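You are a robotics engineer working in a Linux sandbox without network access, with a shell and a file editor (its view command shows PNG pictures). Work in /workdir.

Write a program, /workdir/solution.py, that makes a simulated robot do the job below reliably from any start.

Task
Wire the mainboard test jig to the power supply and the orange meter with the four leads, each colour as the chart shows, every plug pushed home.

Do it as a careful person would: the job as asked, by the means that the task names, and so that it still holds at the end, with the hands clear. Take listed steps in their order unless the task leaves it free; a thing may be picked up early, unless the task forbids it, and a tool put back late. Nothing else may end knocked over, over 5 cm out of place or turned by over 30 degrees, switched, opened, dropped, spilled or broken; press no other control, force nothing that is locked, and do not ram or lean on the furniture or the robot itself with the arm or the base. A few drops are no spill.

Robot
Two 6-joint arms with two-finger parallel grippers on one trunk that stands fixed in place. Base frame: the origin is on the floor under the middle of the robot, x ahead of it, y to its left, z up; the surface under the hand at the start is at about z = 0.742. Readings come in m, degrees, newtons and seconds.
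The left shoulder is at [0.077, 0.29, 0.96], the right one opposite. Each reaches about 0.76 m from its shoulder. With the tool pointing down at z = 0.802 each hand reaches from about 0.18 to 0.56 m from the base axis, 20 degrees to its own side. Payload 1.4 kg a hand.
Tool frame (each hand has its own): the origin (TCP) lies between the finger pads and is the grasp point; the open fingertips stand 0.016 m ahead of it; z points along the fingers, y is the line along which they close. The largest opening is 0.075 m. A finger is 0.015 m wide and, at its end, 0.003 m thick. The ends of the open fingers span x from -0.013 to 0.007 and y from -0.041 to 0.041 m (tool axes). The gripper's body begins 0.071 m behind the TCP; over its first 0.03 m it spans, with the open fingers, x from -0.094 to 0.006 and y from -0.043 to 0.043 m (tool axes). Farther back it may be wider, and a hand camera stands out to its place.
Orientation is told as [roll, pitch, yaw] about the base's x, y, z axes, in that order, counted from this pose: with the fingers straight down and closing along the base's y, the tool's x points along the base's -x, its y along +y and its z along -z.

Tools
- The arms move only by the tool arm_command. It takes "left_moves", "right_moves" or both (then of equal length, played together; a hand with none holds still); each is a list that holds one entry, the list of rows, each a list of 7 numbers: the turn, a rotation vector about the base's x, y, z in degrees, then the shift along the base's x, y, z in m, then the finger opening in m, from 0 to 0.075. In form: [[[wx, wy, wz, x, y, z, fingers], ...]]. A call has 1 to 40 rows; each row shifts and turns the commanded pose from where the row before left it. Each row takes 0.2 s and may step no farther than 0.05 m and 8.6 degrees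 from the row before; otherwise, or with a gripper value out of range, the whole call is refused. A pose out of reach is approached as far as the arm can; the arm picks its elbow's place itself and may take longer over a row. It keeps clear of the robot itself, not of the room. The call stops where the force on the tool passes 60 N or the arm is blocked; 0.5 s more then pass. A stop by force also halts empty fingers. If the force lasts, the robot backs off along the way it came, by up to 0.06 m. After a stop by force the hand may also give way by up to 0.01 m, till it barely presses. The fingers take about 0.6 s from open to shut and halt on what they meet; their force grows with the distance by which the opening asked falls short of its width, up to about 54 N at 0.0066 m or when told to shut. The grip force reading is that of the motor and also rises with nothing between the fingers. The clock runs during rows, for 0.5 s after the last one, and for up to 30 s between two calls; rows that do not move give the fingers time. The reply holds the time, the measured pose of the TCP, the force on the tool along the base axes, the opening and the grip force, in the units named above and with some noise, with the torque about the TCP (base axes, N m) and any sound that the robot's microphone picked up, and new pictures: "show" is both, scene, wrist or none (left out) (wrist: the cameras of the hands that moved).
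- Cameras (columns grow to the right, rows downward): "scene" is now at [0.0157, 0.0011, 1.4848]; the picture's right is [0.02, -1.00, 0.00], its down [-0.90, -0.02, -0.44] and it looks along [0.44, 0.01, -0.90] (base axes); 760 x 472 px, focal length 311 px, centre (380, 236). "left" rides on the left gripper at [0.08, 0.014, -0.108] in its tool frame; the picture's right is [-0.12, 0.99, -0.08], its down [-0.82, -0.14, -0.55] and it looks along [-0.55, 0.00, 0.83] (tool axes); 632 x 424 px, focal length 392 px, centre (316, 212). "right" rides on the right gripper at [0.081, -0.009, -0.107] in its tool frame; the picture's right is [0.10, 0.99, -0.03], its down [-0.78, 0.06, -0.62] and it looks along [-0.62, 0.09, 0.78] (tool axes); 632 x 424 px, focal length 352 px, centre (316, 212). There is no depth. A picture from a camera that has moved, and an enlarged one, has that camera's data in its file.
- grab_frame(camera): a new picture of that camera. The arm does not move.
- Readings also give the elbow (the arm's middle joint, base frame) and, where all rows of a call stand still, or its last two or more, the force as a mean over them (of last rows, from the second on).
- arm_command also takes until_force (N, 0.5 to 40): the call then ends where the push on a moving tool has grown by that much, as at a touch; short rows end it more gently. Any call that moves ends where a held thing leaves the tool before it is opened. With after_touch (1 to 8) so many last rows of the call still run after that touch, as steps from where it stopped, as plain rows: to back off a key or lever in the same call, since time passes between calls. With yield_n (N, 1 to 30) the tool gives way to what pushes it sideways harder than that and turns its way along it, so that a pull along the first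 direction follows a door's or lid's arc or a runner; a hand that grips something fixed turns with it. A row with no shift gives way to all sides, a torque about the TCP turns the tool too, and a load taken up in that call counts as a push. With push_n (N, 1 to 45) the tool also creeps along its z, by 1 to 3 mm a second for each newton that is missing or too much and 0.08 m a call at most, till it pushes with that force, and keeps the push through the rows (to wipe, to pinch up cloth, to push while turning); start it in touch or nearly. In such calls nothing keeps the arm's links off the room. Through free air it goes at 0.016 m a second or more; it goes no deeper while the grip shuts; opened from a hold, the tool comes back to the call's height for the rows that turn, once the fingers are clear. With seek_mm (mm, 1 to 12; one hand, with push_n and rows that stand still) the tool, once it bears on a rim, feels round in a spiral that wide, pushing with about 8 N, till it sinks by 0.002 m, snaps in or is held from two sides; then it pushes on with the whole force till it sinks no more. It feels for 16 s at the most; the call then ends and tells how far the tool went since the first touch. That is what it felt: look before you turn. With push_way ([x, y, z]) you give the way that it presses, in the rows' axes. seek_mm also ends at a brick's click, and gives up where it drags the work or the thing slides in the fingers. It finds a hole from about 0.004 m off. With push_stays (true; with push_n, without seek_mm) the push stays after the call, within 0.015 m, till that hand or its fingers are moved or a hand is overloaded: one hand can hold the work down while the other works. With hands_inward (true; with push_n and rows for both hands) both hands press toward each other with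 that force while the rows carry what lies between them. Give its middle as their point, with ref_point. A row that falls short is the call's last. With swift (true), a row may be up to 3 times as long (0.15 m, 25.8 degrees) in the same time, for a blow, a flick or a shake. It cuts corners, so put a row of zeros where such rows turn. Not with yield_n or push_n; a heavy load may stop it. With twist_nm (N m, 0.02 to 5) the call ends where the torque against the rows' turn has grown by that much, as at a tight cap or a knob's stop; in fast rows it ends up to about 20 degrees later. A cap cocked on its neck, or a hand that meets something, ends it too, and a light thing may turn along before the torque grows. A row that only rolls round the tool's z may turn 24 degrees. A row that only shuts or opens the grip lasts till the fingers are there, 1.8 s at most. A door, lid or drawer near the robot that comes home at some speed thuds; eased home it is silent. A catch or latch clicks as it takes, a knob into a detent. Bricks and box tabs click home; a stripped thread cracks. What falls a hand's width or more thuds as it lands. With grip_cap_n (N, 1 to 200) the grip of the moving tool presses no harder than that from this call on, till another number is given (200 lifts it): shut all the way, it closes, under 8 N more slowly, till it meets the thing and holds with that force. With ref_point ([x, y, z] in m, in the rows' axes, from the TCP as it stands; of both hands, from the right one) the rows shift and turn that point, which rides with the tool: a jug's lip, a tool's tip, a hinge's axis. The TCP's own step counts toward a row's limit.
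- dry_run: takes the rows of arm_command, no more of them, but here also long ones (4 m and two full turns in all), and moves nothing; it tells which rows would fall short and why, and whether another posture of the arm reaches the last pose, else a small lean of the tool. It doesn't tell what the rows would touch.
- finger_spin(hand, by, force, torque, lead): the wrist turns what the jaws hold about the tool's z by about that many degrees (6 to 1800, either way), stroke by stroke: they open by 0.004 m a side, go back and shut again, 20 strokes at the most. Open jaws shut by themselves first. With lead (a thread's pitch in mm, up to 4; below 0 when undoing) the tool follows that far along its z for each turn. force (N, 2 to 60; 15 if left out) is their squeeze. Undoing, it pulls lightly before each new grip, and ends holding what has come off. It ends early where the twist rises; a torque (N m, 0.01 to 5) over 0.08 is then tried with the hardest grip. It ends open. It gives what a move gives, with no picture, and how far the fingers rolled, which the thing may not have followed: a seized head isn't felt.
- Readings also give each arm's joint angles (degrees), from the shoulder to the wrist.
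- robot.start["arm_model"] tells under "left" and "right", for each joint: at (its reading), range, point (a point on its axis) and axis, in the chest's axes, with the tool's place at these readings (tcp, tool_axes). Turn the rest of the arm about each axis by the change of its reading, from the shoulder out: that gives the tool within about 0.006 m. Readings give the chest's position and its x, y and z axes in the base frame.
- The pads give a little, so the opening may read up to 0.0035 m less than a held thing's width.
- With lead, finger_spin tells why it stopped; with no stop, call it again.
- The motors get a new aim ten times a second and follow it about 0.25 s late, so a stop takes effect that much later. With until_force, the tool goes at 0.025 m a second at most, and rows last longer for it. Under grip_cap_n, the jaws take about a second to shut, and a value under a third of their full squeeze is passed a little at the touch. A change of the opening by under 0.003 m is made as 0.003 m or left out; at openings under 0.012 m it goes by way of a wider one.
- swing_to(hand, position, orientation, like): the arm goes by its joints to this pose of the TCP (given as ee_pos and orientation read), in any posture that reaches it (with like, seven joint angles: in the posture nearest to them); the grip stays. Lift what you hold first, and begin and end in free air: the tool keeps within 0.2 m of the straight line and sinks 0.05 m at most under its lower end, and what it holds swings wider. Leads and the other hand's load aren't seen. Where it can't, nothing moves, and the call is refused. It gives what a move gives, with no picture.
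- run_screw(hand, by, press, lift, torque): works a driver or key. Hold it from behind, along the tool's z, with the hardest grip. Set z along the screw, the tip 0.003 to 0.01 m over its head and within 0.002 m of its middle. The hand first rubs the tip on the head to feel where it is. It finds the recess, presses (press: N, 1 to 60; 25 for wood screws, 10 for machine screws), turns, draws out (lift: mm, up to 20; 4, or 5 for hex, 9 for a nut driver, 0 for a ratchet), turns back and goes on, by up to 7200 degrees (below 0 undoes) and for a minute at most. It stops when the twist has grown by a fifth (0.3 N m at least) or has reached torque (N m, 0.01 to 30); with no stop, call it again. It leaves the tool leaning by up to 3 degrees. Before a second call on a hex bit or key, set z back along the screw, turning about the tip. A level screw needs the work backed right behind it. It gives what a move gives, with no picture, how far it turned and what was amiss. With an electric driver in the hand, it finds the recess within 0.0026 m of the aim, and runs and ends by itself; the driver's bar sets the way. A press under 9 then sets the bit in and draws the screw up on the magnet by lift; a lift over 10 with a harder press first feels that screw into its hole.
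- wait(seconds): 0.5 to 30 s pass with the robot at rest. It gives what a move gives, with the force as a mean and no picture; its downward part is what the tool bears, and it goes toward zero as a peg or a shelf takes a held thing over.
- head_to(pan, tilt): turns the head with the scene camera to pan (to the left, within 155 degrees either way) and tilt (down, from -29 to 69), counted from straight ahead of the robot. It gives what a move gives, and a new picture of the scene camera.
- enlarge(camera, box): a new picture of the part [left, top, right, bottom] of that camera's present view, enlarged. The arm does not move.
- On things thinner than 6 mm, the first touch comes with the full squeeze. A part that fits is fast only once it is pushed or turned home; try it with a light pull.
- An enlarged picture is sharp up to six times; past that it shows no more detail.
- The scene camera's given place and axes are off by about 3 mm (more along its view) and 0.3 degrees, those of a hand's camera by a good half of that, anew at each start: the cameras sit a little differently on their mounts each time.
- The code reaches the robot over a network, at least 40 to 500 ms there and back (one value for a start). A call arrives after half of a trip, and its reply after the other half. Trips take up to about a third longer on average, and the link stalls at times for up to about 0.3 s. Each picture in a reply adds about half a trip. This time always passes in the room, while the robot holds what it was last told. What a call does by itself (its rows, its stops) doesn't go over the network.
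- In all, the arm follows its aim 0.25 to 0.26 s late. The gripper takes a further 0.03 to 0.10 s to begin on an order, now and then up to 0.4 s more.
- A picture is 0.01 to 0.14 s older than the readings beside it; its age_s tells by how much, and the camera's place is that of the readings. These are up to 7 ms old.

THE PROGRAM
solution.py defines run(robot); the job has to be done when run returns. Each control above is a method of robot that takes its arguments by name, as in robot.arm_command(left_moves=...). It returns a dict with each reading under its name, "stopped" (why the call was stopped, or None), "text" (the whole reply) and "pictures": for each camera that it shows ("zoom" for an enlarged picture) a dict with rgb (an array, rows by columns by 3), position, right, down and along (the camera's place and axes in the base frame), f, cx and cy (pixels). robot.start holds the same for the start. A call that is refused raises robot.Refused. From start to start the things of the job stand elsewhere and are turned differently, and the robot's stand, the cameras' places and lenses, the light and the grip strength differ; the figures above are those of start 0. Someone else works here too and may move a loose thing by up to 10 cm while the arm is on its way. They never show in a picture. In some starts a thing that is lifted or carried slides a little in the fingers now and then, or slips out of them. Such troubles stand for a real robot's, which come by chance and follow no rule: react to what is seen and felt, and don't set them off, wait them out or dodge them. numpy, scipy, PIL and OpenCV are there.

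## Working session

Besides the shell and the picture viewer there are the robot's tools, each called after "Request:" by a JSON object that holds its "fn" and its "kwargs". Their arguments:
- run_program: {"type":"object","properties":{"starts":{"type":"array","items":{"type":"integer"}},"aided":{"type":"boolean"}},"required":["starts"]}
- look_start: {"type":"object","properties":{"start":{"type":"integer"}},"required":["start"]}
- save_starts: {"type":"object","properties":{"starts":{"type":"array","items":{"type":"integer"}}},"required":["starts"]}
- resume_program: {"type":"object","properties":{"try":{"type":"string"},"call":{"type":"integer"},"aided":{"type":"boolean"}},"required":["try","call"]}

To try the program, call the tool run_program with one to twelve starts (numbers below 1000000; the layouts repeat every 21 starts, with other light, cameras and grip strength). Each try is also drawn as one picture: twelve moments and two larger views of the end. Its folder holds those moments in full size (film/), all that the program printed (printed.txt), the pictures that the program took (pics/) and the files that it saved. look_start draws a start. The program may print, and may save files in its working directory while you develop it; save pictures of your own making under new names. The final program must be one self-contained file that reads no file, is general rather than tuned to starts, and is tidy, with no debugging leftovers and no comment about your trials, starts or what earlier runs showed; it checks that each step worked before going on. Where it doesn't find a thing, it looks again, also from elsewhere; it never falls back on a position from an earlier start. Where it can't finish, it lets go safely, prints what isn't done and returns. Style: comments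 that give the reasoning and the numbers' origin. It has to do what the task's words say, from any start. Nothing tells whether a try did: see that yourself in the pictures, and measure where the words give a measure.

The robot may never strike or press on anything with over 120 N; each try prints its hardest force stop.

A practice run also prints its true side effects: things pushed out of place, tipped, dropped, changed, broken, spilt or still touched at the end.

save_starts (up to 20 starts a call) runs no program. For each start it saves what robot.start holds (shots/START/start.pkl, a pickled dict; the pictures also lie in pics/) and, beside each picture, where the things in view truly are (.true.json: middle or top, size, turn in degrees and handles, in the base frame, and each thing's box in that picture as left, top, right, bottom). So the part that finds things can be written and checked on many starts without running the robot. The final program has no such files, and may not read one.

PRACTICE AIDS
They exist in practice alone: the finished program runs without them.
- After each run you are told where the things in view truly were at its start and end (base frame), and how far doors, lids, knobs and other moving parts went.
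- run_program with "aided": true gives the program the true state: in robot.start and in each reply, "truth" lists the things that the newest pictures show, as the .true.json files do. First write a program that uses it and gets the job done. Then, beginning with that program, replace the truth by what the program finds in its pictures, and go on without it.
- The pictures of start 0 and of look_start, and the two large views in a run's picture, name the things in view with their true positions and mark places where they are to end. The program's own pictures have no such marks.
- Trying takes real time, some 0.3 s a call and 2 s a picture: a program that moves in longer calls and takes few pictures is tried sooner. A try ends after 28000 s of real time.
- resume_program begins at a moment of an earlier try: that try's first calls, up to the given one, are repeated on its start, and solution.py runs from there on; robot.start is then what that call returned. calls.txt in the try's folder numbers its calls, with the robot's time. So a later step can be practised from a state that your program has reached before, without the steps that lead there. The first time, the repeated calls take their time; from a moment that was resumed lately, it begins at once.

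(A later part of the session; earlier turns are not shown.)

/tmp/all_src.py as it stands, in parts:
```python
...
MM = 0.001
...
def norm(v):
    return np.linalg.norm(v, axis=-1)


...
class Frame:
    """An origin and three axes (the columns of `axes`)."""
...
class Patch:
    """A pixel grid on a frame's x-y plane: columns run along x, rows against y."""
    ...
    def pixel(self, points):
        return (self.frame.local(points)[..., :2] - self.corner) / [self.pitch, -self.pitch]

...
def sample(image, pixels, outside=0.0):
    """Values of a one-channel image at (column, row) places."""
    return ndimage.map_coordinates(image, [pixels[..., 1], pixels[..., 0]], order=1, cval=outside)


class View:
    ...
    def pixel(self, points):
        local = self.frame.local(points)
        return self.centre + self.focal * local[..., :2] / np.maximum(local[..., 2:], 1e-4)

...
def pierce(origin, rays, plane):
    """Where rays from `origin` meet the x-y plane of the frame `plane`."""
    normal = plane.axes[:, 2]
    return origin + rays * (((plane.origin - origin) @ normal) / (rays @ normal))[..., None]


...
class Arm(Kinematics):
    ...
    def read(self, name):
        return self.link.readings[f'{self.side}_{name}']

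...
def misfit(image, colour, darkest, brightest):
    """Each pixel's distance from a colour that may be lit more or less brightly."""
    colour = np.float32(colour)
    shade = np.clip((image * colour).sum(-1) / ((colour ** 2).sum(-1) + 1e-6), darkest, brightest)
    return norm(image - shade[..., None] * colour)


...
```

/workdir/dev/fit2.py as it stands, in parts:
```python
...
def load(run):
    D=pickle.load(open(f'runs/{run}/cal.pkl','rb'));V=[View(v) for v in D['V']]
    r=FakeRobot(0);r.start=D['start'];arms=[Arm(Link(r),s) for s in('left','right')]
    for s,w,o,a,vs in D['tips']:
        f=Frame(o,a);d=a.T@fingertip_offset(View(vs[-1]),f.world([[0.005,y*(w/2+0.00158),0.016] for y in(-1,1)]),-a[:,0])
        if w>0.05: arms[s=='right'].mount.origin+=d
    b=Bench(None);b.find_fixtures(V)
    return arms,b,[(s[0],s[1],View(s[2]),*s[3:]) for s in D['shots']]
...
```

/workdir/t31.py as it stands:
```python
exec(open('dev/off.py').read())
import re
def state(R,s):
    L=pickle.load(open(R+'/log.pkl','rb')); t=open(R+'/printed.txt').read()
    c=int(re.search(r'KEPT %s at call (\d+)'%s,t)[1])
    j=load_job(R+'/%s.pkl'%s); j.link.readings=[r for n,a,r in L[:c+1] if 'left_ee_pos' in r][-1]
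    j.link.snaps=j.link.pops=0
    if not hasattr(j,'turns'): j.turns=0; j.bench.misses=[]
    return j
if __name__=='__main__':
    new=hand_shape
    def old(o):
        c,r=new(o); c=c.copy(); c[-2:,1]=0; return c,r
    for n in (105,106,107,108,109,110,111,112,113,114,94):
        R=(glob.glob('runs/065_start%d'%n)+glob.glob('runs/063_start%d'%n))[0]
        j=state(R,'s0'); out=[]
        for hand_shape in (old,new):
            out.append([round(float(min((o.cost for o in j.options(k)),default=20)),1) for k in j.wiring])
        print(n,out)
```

```bash
cd /workdir && cat src/f_plan.py; cat t53.py t56.py; cat dev/d6.py dev/d7.py; cat mk.sh mkfinal.sh
```

```text
# ---------------------------------------------------------------- keeping clear

FINGERTIPS = 16 * MM * UP       # in the tool's frame
SELF_GAP = 18 * MM              # the robot stops an arm this far short of its own parts


def hand_shape(opening):
    """Spheres (tool frame) that cover the gripper, measured from its outline in pictures.

    Their radii include a margin that grows away from the fingertips, as the effect of a wrong lean does."""
    depths = np.array([16, 10, 3, -4, -12, -20, -28, -36, -43, -50]) * MM
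    heels = np.interp(-depths, np.array([-16, 33.5, 43.5, 49]) * MM, np.array([-5.5, -54.5, -74.5, -94]) * MM)
    thicknesses = np.interp(-depths, np.array([-16, 3, 20, 35, 50]) * MM, np.array([3, 7, 13, 20, 28]) * MM)
    spheres = [(x, side * (opening / 2 + thickness), z, 0)
               for z, heel, thickness in zip(depths, heels, thicknesses)
               for x in np.linspace(heel, 6 * MM, 2 + int(-heel / 0.016)) for side in (-1, 1)]
    spheres += zip(*grid(np.linspace(-0.094, 0.006, 4), np.linspace(-0.045, 0.045, 4), [-0.055, -0.085], [0]))
    spheres += [(-0.044, 0, z, 0.028) for z in (-0.11, -0.14)]                          # motors
    spheres += [(x, 0, -0.122, 0.002) for x in (0.02, 0.055)]                           # the camera's stalk
    spheres += [(0.087, y, -0.12, 0.008) for y in (-0.009, 0.009)]                      # camera
    spheres = np.array(spheres)
    return spheres[:, :3], spheres[:, 3] + 0.06 * norm(spheres[:, :3] - FINGERTIPS)


def loose_end(hold):
    """How far behind the plug's middle the fingertips are in that hold."""
    return -hold.world(FINGERTIPS)[0]


class Pilot:
    """Finds and takes ways for one arm that touch nothing."""

    def __init__(self, arm, bench):
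        self.arm, self.bench = arm, bench
        self.random = np.random.default_rng(0)
        self.mate = None            # the other arm's pilot
        self.colour = None          # of the lead that is being worked on
        self.hold = None            # the tool's frame within the plug's, while the fingers are shut on that lead

    def parked(self):
        return np.abs(self.arm.q - Arm.PARK).max() < 10 * DEG

    def obstacles(self):
        """Boxes round what the arm must not touch. The room's are measured in pictures and go with the bench."""
        frame, foot = self.bench.frame, self.arm.foot
        plugs = [Box(Frame.level(plug.middle, plug.azimuth), [-0.02, -0.006, -0.006], [0.015, 0.006, 0.006])
                 for plug in self.bench.plugs if plug.score and plug.colour != self.colour]
        return self.bench.devices() + plugs + [
            Box(frame, [-2, -2, -1], [2, 2, 0]),                    # bench top
            Box(frame, [-2, 0.165, 0], [2, 2, 2]),                  # back wall
            Box(frame, [-2, -2, 0], [-0.6, 2, 2]),                  # side wall with the door and its lever
            Box(frame, [-2, -0.02, 0.56], [2, 2, 2]),               # shelves
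            Box(self.bench.chart.frame, [-0.215, 0, -0.1], [0.215, 0.35, 0.005]),
            Box(BASE, BASE_PLATE.low, BASE_PLATE.high + SELF_GAP),
            Box(BASE, [-0.2, -0.07, 0], [0.02, 0.07, 2]),           # mast and head
            Box(Frame.level(foot, 0), [-0.06, -0.06, -0.2], [0.07, 0.06, 0.05])]        # own shoulder

    def spheres(self, q, opening):
        """For each row of joint angles, the centres of spheres that cover the hand, a held pin and the forearm."""
        centres, radii = hand_shape(opening)
        if self.hold:
            centres = np.vstack([centres, self.hold.local([PLUG_LENGTH / 2 + PIN_LENGTH, 0, 0])])
            radii = np.r_[radii, 2 * MM]
        tool, tcp = self.arm.pose(q)
        joints, axes, _, _ = self.arm.chain(q)
        motor = joints[:, 4] - 0.065 * axes[:, 4]       # it stands out along the wrist's yaw axis
        limb = np.stack([*np.linspace(joints[:, 2], joints[:, 3], 6), joints[:, 4], motor], 1)      # 0.1 m thick
        return np.concatenate([tcp[:, None] + centres @ np.swapaxes(tool, 1, 2), limb], 1), np.r_[radii, [0.05] * 8]

    def gaps(self, q, opening):
        """The gap between the arm and each obstacle. If a held lead's other end is in, its slack counts as one too."""
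        centres, radii = self.spheres(q, opening)
        gaps = [(box.distance(centres) - radii).min(1) for box in self.obstacles()]
        if self.hold:
            gaps.append(self.bench.slack(self.colour, self.arm.pose(q)[1]) - loose_end(self.hold))
        if not self.mate.parked():
            gaps.append(self.gap_to_mate(centres, radii) - SELF_GAP)
        return np.array(gaps)

    def clearance(self, q, opening):
        return self.gaps(q, opening).min(0)

    def gap_to_mate(self, centres, radii):
        (others,), sizes = self.mate.spheres(self.mate.arm.q[None], PLUG_WIDTH)
        return np.min([(norm(centres - other) - radii).min(1) - size for other, size in zip(others, sizes)], axis=0)

    def room(self, q, opening):
        """Like `clearance`, but -1 for poses within 3 degrees of a joint's limit."""
        room, reached = np.full(len(q), -1.0), self.arm.slack(q) > 3 * DEG
        if reached.any():
            room[reached] = self.clearance(q[reached], opening)
        return room

    def altitude(self, q):
        """The height of the arm's lowest point over the bench."""
        centres, radii = self.spheres(q, self.arm.opening)
        return (centres[..., 2] - radii).min(1) - self.bench.height

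    def postures(self, points, low, high):
        """Tool axes for an arm that is turned toward each point, drawn from a range of the hand's pitch (180 is
        straight down) and the wrist's yaw and roll, in degrees."""
        pitch, yaw, roll = self.random.uniform(low, high, (len(points), 3)).T * DEG
        return self.arm.chain(np.c_[azimuth_of(points - self.arm.foot), pitch, 0 * yaw, 0 * yaw, yaw, roll]).tool

    def leg(self, start, end, straight):
        """A path on which the tool turns as the joints would turn it, while the TCP may be made to go straight."""
        path = np.linspace(start, end, 3 + int(np.abs(end - start).max() / (4 * DEG)))
        if straight:
            _, _, tool, tcp = self.arm.chain(path)
            path = self.arm.angles(tool, np.linspace(tcp[0], tcp[-1], len(tcp)))
        return path[1:]

    def go(self, goal, margin=0.02):
        """Go straight if that is free, else by way of a point that is sought ever farther from the middle.

        Straight legs drag a lead about the least, but a wrist that is bent far aside cannot always follow them."""
        arm, start = self.arm, self.arm.q
        ends = np.array([start, goal])
        margin = min(margin, self.clearance(ends, arm.opening).min() - 2 * MM)
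        floor = min(ARCH_HEIGHT, *self.altitude(ends)) - 0.02
        for straight, spread in itertools.product([True, False] * 2, np.linspace(0, 1, 150)):
            via = ends.mean(0) + spread * self.random.normal(0, 0.4, 6)
            if straight:
                middle = arm.chain(ends).tcp.mean(0) + spread * self.random.normal([0, 0, 0.1], [0.12, 0.12, 0.06])
                via = arm.angles(arm.chain(via).tool, middle)
            path = np.vstack([self.leg(start, via, straight), self.leg(via, goal, straight)])
            if (np.abs(np.diff(path, axis=0)).max() < 12 * DEG and      # a longer step means that a joint flips
                    arm.slack(path).min() > min(0, arm.slack(start) - DEG) and
                    self.altitude(path).min() > floor and self.clearance(path, arm.opening).min() > margin):
                return arm.move(path)
        raise Failed(f'no free way was found for the {arm.side} arm')

    def shifted(self, q, shift):
        """The pose that lies so far from q, or as much of the way there as there is room for."""
        tool, tcp = self.arm.pose(q)
        poses = self.arm.solve(tool, tcp + np.outer(np.linspace(0, 1, 10), shift))
        room = self.room(poses, self.arm.opening)
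        return poses[np.argmin(np.r_[room[1:] > np.clip(room[0] - 2 * MM, 0, 0.01), False])]

    def hop(self, goal, slant=np.zeros(3)):
        """Go up, over and down: a cable met from above gives way, but one met from the side is dragged along.

        With a `slant`, the way down begins that far from the goal."""
        for end in (self.arm.q, self.shifted(goal, slant)):
            top = self.shifted(end, max(ARCH_HEIGHT - self.altitude(end[None])[0], 0) * UP)
            if min(np.abs(top - self.arm.q).max(), np.abs(top - goal).max()) > 2 * DEG:
                self.go(top)
        self.go(goal)


s=open('t31.py').read(); exec(s[:s.index("if __name__")])
def proud(self, name, likeness):
    patch, panel = self.ground(), self.sockets[name].panel
    tops = panel.world(np.outer(self.scale * PLUG_LENGTH + np.arange(-3, 10) * MM, UP))
    near = pierce(self.eye, tops - self.eye, patch.frame)
    size = self.scale * norm(near[0] - self.eye) / norm(tops[0] - self.eye)
    places = np.transpose(grid(*[np.arange(-12, 12.1, 0.8)] * 2))
    def shape(azimuth):
        ray = Frame.level(self.eye, azimuth).local(near[0])
        depths = np.arange(-14, 20, 1.0)[:, None]
        cuts = places - depths[..., None] * ray[:2] / ray[2]
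        outside = np.where(depths < 0, norm(cuts) - 4 - 0.15 * depths, norm(np.maximum(np.abs(cuts) - 3.5, 0)) - 2.5)
        return outline_weights(size * MM * places, outside.min(0) * MM, 0.8 * MM)
    score, top, az = fit_shape(likeness, patch, shape, near, np.arange(0, 90, 15) * DEG)
    step = near[1] - near[0]
    return score, (top - near[3]) @ step / (step @ step), np.cross(top - near[3], unit(step))[2] / MM, az / DEG
if __name__=='__main__':
  out=[]
  for R in sorted(glob.glob('runs/0[5-9]*'))[int(sys.argv[2])::2]:
    if not os.path.exists(R+'/s0.pkl') or int(R[5:8])<int(sys.argv[1]): continue
    G=surveys(R); n=len(glob.glob(R+'/s*.pkl'))
    try: b=load_job(R+'/s%d.pkl'%(n-1)).bench
    except Exception: continue
    V=[loadview(f) for f in G[-1]]; M=lead_maps(rectify(V,b.ground()),b.mat)
    for name in sorted(b.wired):
        if 'supply' in name: continue
        r=proud(b,name,M[b.wired[name]])
        P=Patch(b.sockets[name].panel,(-0.03,0.04),(-0.02,0.05),0.35*MM)
        out.append((R[5:],name,*r,rectify(V,P)))
  pickle.dump(out,open('view/proud%s.pkl'%sys.argv[2],'wb'))
s=open('t31.py').read(); exec(s[:s.index("if __name__")])
out=[]
for R in sorted(glob.glob('runs/0[5-9]*'))[int(sys.argv[1])::2]:
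    if not os.path.exists(R+'/s0.pkl') or int(R[5:8])<56 or R[5:] in('075_start36','071_start34'): continue
    G=surveys(R); n=len(glob.glob(R+'/s*.pkl')); G=G[-n:]; seen=set()
    for k in range(n):
        try: b=load_job(R+'/s%d.pkl'%k).bench
        except Exception: continue
        names=[x for x in b.wired if x not in seen or k==n-1]
        if not names: continue
        V=[loadview(f) for f in G[k]]
        for name in names:
            panel=b.sockets[name].panel; eye=V[0].frame.origin
            mid=panel.world(0.02*UP); ray=unit(eye-mid); across=unit(np.cross(panel.axes[:,2],ray))
            F=Frame(mid,np.transpose([across,np.cross(ray,across),ray])); P=Patch(F,(-0.025,0.025),(-0.03,0.03),0.3*MM)
            out.append(dict(run=R[5:].replace('_start','/'),name=name,k=k,first=name not in seen,last=k==n-1,im=rectify(V,P),F=(F.origin,F.axes),panel=(panel.origin,panel.axes),eye=eye,scale=b.scale,mat=b.mat,colour=b.wired[name]))
        seen|=set(names)
pickle.dump(out,open('view/crops%s.pkl'%sys.argv[1],'wb'))
RESUME=None
STEPS=40
def run(robot):
    global dangle
    rb=Rec(robot); d0=dangle; snaps=[0]
    def dangle(pilot,spot):
        d0(pilot,spot)
        if snaps[0]%4==0:
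            r=rb.head_to(pan=0,tilt=45); im=r['pictures']['scene']['rgb']
            cv2.imwrite('hang_%d_%d.jpg'%(sum(job.tries.values()),snaps[0]%4),np.uint8(im)[...,::-1])
        snaps[0]+=1
    try:
        if RESUME:
            import re
            best=[]
            for R,k in RESUME:
                R='/workdir/runs/'+R; c=int(re.search(r'KEPT s%d at call (\d+)'%k,open(R+'/printed.txt').read())[1])
                t=float([l for l in open(R+'/calls.txt') if l.startswith('%d '%c)][0].split()[1]); best.append((abs(t-robot.start['time']),R+'/s%d.pkl'%k,c))
            print('RESUME',min(best)); job=back(rb,min(best)[1]); rb.base=min(best)[2]
            if hasattr(job,'supply_at_first'): job.bench.supply_home=job.supply_at_first
            for p in job.pilots:
                if len(p.arm.error)<24: p.arm.error=np.r_[p.arm.error,np.zeros(6)]; p.arm.limits[2,0]=18*DEG
            for k in ('failures','wipes'):
                if not hasattr(job,k): setattr(job,k,Counter())
            job.pilots[0].mate, job.pilots[1].mate = job.pilots[::-1]
            if not hasattr(job,'turns'): job.turns=0; job.bench.misses=[]
            if not hasattr(job.bench,'snapped'): job.bench.snapped=job.snapped
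        else:
            job=Job(rb); job.prepare(); keep(rb,'s0',job)
        for i in range(STEPS):
            if not job.open_sockets(): break
            job.step(); keep(rb,'s%d'%sum(job.tries.values()),job)
            if job.bench.unseen: print('UNSEEN',job.bench.unseen)
        job.report()
    except Exception:
        import traceback; print(traceback.format_exc()[-900:])
    finally:
        rb.save(); print(' '*3000)
RESUME=[('075_start36',5),('075_start36',15),('075_start42',12),('075_start41',5)]
STEPS=2
def run(robot):
    global dangle
    rb=Rec(robot); d0=dangle; snaps=[0]
    def dangle(pilot,spot):
        d0(pilot,spot)
        if snaps[0]%4==0:
            r=rb.head_to(pan=0,tilt=45); im=r['pictures']['scene']['rgb']
            cv2.imwrite('hang_%d_%d.jpg'%(sum(job.tries.values()),snaps[0]%4),np.uint8(im)[...,::-1])
        snaps[0]+=1
    try:
        if RESUME:
            import re; rb.start=rb.wait(seconds=0.5); T0=rb.start['time']
            best=[]
            for R,k in RESUME:
                R='/workdir/runs/'+R; c=int(re.search(r'KEPT s%d at call (\d+)'%k,open(R+'/printed.txt').read())[1])
                t=float([l for l in open(R+'/calls.txt') if l.startswith('%d '%c)][0].split()[1]); best.append((abs(t-T0),R+'/s%d.pkl'%k,c))
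            print('RESUME',min(best)); job=back(rb,min(best)[1]); rb.base=min(best)[2]
            if hasattr(job,'supply_at_first'): job.bench.supply_home=job.supply_at_first
            for p in job.pilots:
                if len(p.arm.error)<24: p.arm.error=np.r_[p.arm.error,np.zeros(6)]; p.arm.limits[2,0]=18*DEG
            for k in ('failures','wipes'):
                if not hasattr(job,k): setattr(job,k,Counter())
            job.pilots[0].mate, job.pilots[1].mate = job.pilots[::-1]
            if not hasattr(job,'turns'): job.turns=0; job.bench.misses=[]
            if not hasattr(job.bench,'snapped'): job.bench.snapped=job.snapped
        else:
            job=Job(rb); job.prepare(); keep(rb,'s0',job)
        for i in range(STEPS):
            if not job.open_sockets(): break
            job.step(); keep(rb,'s%d'%sum(job.tries.values()),job)
            if job.bench.unseen: print('UNSEEN',job.bench.unseen)
        job.report()
    except Exception:
        import traceback; print(traceback.format_exc()[-900:])
    finally:
        rb.save(); print(' '*3000)
cd /workdir; cat src/*.py dev/devlib.py dev/$1.py > solution.py; python3 -m pyflakes solution.py 2>/dev/null | head
cd /workdir; cat src/*.py | grep -v '#D$' > ${1:-solution.py}; python3 -c "import ast;ast.parse(open('${1:-solution.py}').read())"; awk 'length>120{print FILENAME": "FNR": "$0}' ${1:-solution.py}
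```

```bash
cd /workdir && cat > t57.py <<'E'
import pickle,numpy as np,cv2
C=pickle.load(open('view/crops0.pkl','rb'))+pickle.load(open('view/crops1.pkl','rb'))
runs=['075/47','075/49','071/14','075/41','075/42']
names=['supply -','supply +','jig 19 V','jig GND','jig REF','jig TEST','meter COM','meter V']
rows=[]
for r in runs:
    row=[]
    for n in names:
        c=[c for c in C if c['run']==r and c['name']==n and c['last']]
        im=c[0]['im'].copy() if c else np.zeros_like(C[0]['im'])
        cv2.putText(im,r,(2,12),0,0.4,(255,255,255),1)
        row.append(im)
    rows.append(np.hstack(row))
cv2.imwrite('view/a.png',np.vstack(rows)[...,::-1])
E
python3 t57.py
```

```text
(no output)
```

View /workdir/view/a.png

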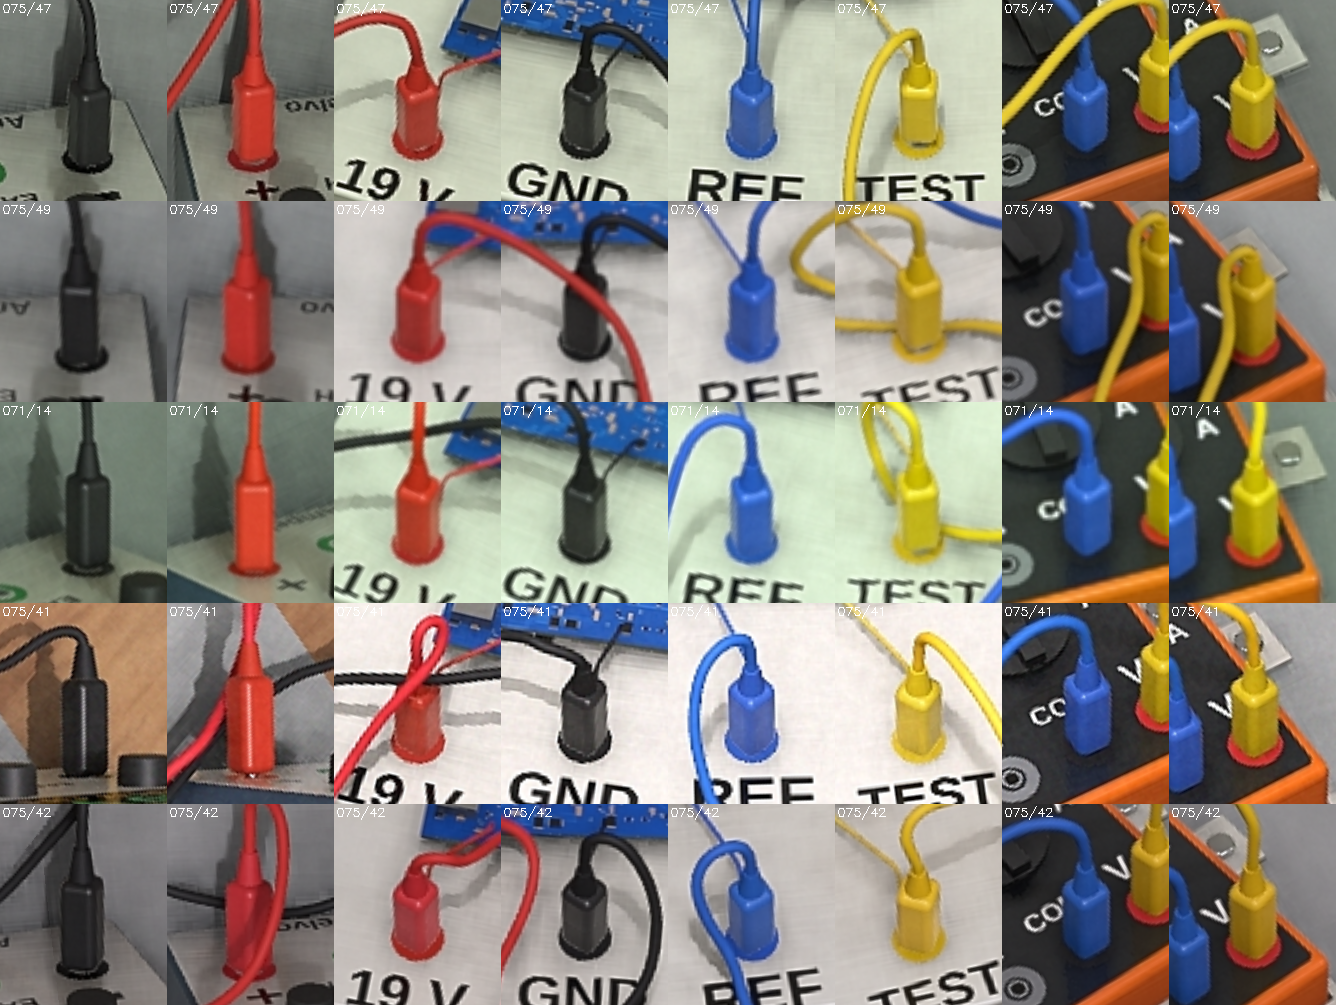

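```bash
cd /workdir && cat > t58.py <<'E'
s=open('t31.py').read(); exec(s[:s.index("if __name__")])
C=pickle.load(open('view/crops0.pkl','rb'))+pickle.load(open('view/crops1.pkl','rb'))
def prof(c):
    F=Frame(*c['F']); P=Patch(F,(-0.025,0.025),(-0.03,0.03),0.3*MM); panel=Frame(*c['panel']); eye=c['eye']
    n=panel.axes[:,2]; across=F.axes[:,0]; toward=np.cross(across,n); toward*=np.sign(toward@(eye-panel.origin))
    rs=np.arange(-8,10,0.25); xs=np.arange(-2,2.1,0.5)
    pts=panel.origin+c['scale']*MM*(rs[:,None,None]*toward+xs[None,:,None]*across)
    px=P.pixel(pierce(eye,pts-eye,F))
    rgb=np.stack([sample(np.float32(c['im'][...,k]),px) for k in range(3)],-1).mean(1)/c['mat']
    return rs,rgb
names=['supply -','supply +','jig 19 V','jig GND','jig REF','jig TEST','meter COM','meter V']
rows=[]
for n in names:
    L=[]
    for c in C:
        if c['name']!=n or not c['last']: continue
        rs,rgb=prof(c); body=np.median(rgb[rs<0],0)
        m=misfit(rgb,body,0.8,1.25)/norm(body)
        L.append((m[(rs>0)&(rs<=4)].max(),c))
    L.sort(key=lambda x:-x[0]); print(n,len(L),np.round([x[0] for x in L[:12]],2),np.median([x[0] for x in L]).round(2))
    row=[]
    for v,c in L[:10]:
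        im=c['im'][50:180,20:148].copy(); cv2.putText(im,'%s %.2f'%(c['run'],v),(2,12),0,0.4,(255,0,255),1); row.append(im)
    rows.append(np.hstack(row))
cv2.imwrite('view/a.png',np.vstack(rows)[...,::-1])
E
python3 t58.py
```

```text
supply - 55 [0.79 0.62 0.55 0.54 0.54 0.34 0.33 0.29 0.29 0.28 0.26 0.23] 0.08
supply + 57 [0.51 0.32 0.3  0.29 0.29 0.25 0.25 0.24 0.22 0.22 0.2  0.19] 0.09
jig 19 V 57 [1.18 0.52 0.45 0.43 0.39 0.34 0.29 0.27 0.23 0.22 0.17 0.14] 0.04
jig GND 57 [1.7  1.42 1.4  0.76 0.53 0.38 0.26 0.25 0.18 0.12 0.1  0.06] 0.01
jig REF 57 [0.11 0.1  0.09 0.06 0.06 0.06 0.06 0.06 0.05 0.05 0.04 0.04] 0.03
jig TEST 58 [0.68 0.48 0.34 0.23 0.2  0.19 0.16 0.11 0.07 0.06 0.06 0.06] 0.03
meter COM 57 [1.53 0.77 0.57 0.5  0.37 0.33 0.25 0.23 0.15 0.13 0.12 0.1 ] 0.04
meter V 56 [0.48 0.25 0.24 0.22 0.18 0.18 0.14 0.14 0.13 0.13 0.13 0.13] 0.08
```

View /workdir/view/a.png

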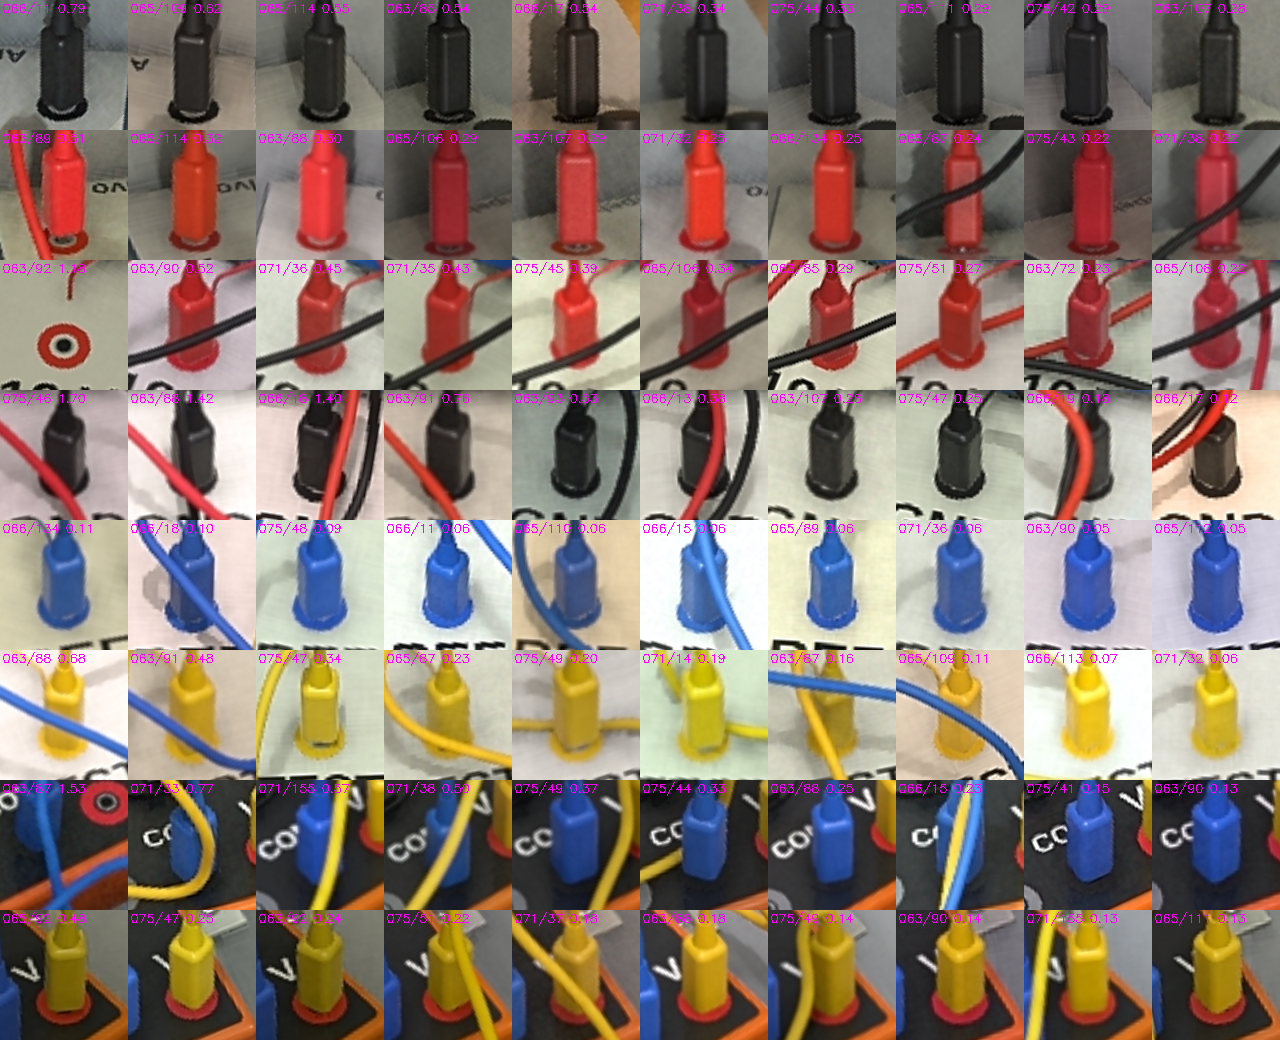

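```bash
cd /workdir && cat > t59.py <<'E'
import pickle,numpy as np,cv2
C=pickle.load(open('view/crops0.pkl','rb'))+pickle.load(open('view/crops1.pkl','rb'))
L=[('066/11','supply -'),('065/109','supply -'),('065/114','supply -'),('063/89','supply +'),('065/114','supply +'),('063/88','supply +'),('071/32','supply +'),('075/47','supply +'),('063/85','jig 19 V'),('075/51','jig 19 V'),('063/72','jig 19 V'),('063/93','jig GND'),('075/47','jig TEST'),('075/49','jig TEST'),('071/14','jig TEST'),('063/92','meter V')]
rows=[]
for part in (L[:8],L[8:]):
  for key in ('first','last'):
    row=[]
    for r,n in part:
        c=[c for c in C if c['run']==r and c['name']==n and c[key]]
        im=c[0]['im'].copy() if c else np.zeros_like(C[0]['im'])
        cv2.putText(im,r+' '+key,(2,12),0,0.4,(255,0,255),1); row.append(im)
    rows.append(np.hstack(row))
cv2.imwrite('view/a.png',np.vstack(rows)[...,::-1])
E
python3 t59.py; grep -n "supply +" -A75 runs/063_start89/printed.txt | grep -v task | tail -45
```

```text
355-    press [14.2 -0.7  3.9] 17.6 14 [15.  -2.1  4. ] [-30.  -1. -33.]
356-    press [15.  -0.7  4.2] 20.6 16.5 [15.6 -2.   4.1] [-30.  -2. -35.]
357-    press [15.6 -0.8  4.3] 24.7 19.8 [16.9 -3.4  4.2] [-35.  -1. -36.]
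358-  [661] heard None stopped stopped in row 3 (left hand): the force on the tool passed its limit at 63 N (the readings are from after the stop); the commanded pose is now the measured one
359-Easing off: stopped in row 3 (left hand): the force on the tool passed its limit at 63 N (the readings are from after the stop); the commanded pose is now the measured one.
360-  [662] heard None stopped stopped in row 3 (left hand): the force on the tool passed its limit at 65 N (the readings are from after the stop); the commanded pose is now the measured one
361-Leaving the plug as it is: stopped in row 3 (left hand): the force on the tool passed its limit at 65 N (the readings are from after the stop); the commanded pose is now the measured one.
362-KEPT s7 at call 673 t 0 cpu 80
364-supply - black [-0.27 -0.17] None
365-  stage left 1.95 0 [-0.273 -0.166 -0.298 -0.131] 116 36
366-  touch -4 [ 0.1 -1.8  0.1] [-2.9, 0.5, 16.2]
367-  grip 0.0102 [ 0.2 -1.4  0.7] [0.2, 0.9, 7.7]
368-  touch 2 [1.1 0.1 1.6] [-0.9, -0.3, 0.5]
369-KEPT s8 at call 711 t 0 cpu 86
371-supply - black [-0.3  -0.13] ('left', 0.0, array([-0.64,  0.  ,  0.77]))
372-  touch -4 [-0.2  1.1 -1.4] [-8.2, -6.9, 16.1]
373-  grip 0.0102 [ 3.4  0.4 -0.6] [-0.8, -1.5, 3.5]
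374-  ring plain 0.58 [-0.3  0.9 -0.9] [-0.3  0.9 -0.9]
375-    press [ -4   0 -10] 0 0 [ -3.4   0.7 -10.5] [-0.  1. -2.]
376-    press [ -2   0 -10] 0 0 [ -0.9   1.5 -11.6] [-2.  1. -0.]
377-    press [  0   0 -10] 0 0 [  1.3   1.7 -12.1] [-3.  1. -2.]
378-    press [  2   0 -10] 0 0 [  2.6   2.4 -12.3] [-2.  1. -1.]
379-    press [  4   0 -10] 0 0 [ 3.   1.9 -9.4] [-5. -1. -4.]
380-    press [  6   0 -10] 0 0 [ 3.2  1.5 -7.9] [-5. -0. -2.]
381-    press [  3.2   0.  -10. ] 2.5 0 [  3.3   2.2 -10. ] [1. 0. 3.]
382-    press [  3.2   0.  -10. ] 2.5 0 [  3.3   2.3 -10. ] [ 1. -1.  3.]
383-    press [ 3.2 -0.  -8. ] 2.5 0 [ 3.   2.3 -9. ] [-6. -0. -8.]
384-    press [ 3.2 -0.6 -6. ] 2.5 0 [ 3.4  1.5 -7.2] [-7.  1. -7.]
385-    press [ 3.2 -1.3 -4. ] 2.5 0 [ 4.   1.1 -4.1] [-4.  1. -2.]
386-    press [ 3.2 -1.8 -2. ] 2.5 0 [ 4.8  0.4 -2.8] [-2.  1. -1.]
387-    press [ 3.2 -1.9  0. ] 2.5 0 [ 5.8  0.1 -2.5] [-0. -0. -1.]
388-    press [ 3.2 -1.9  2. ] 2.5 0 [ 8.2  0.1 -1.8] [-4. -0. -5.]
389-    rolls -20.0 20.0
390-    press [ 8.2  0.1 -1.8] 5 4 [10.8  2.  -2.3] [ 3. -1.  4.]
391-    press [10.8  0.3 -2.6] 5 4 [11.6  0.8 -2.5] [ 2. -1.  3.]
392-    press [11.6  0.3 -2.6] 5.8 4.7 [12.6  1.3 -2.4] [3. 0. 3.]
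393-    press [12.6  0.3 -2.5] 6.7 5.4 [13.8  0.9 -2.5] [-1. -1.  2.]
394-    press [13.8  0.3 -2.6] 7.6 6.1 [15.7  0.3 -2.6] [4. 0. 7.]
395-  [756] heard snap stopped None
396-    press [15.7  0.3 -2.6] 8.1 6.5 [18.   0.4 -2.5] [-2. -0.  2.]
397-    press [17.9  0.9 -2.3] 1.5 0 [17.7  1.8 -2.1] [-3. -0. -0.]
398-KEPT s9 at call 768 t 0 cpu 91
--
455:Not done: the plug in supply + was not heard to snap home.
456-                                                                                                                                                                                                                                                                                                                                                                                                                                                                                                                                                                                                                                                                                                                                                                                                                                                                                                                                                                                                                                                                                                                                                                                                                                                                                                                                                                                                                                                                                                                                                                                                                                                                                                                                                                                                                                                                                                                                                                                                                                                                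                                                                                                                                                                                                                                                                                                                                                                                                                                                                                                                                                                                                                                                                                                                                                                                                                                                                                                                                                                                                                                                        
```

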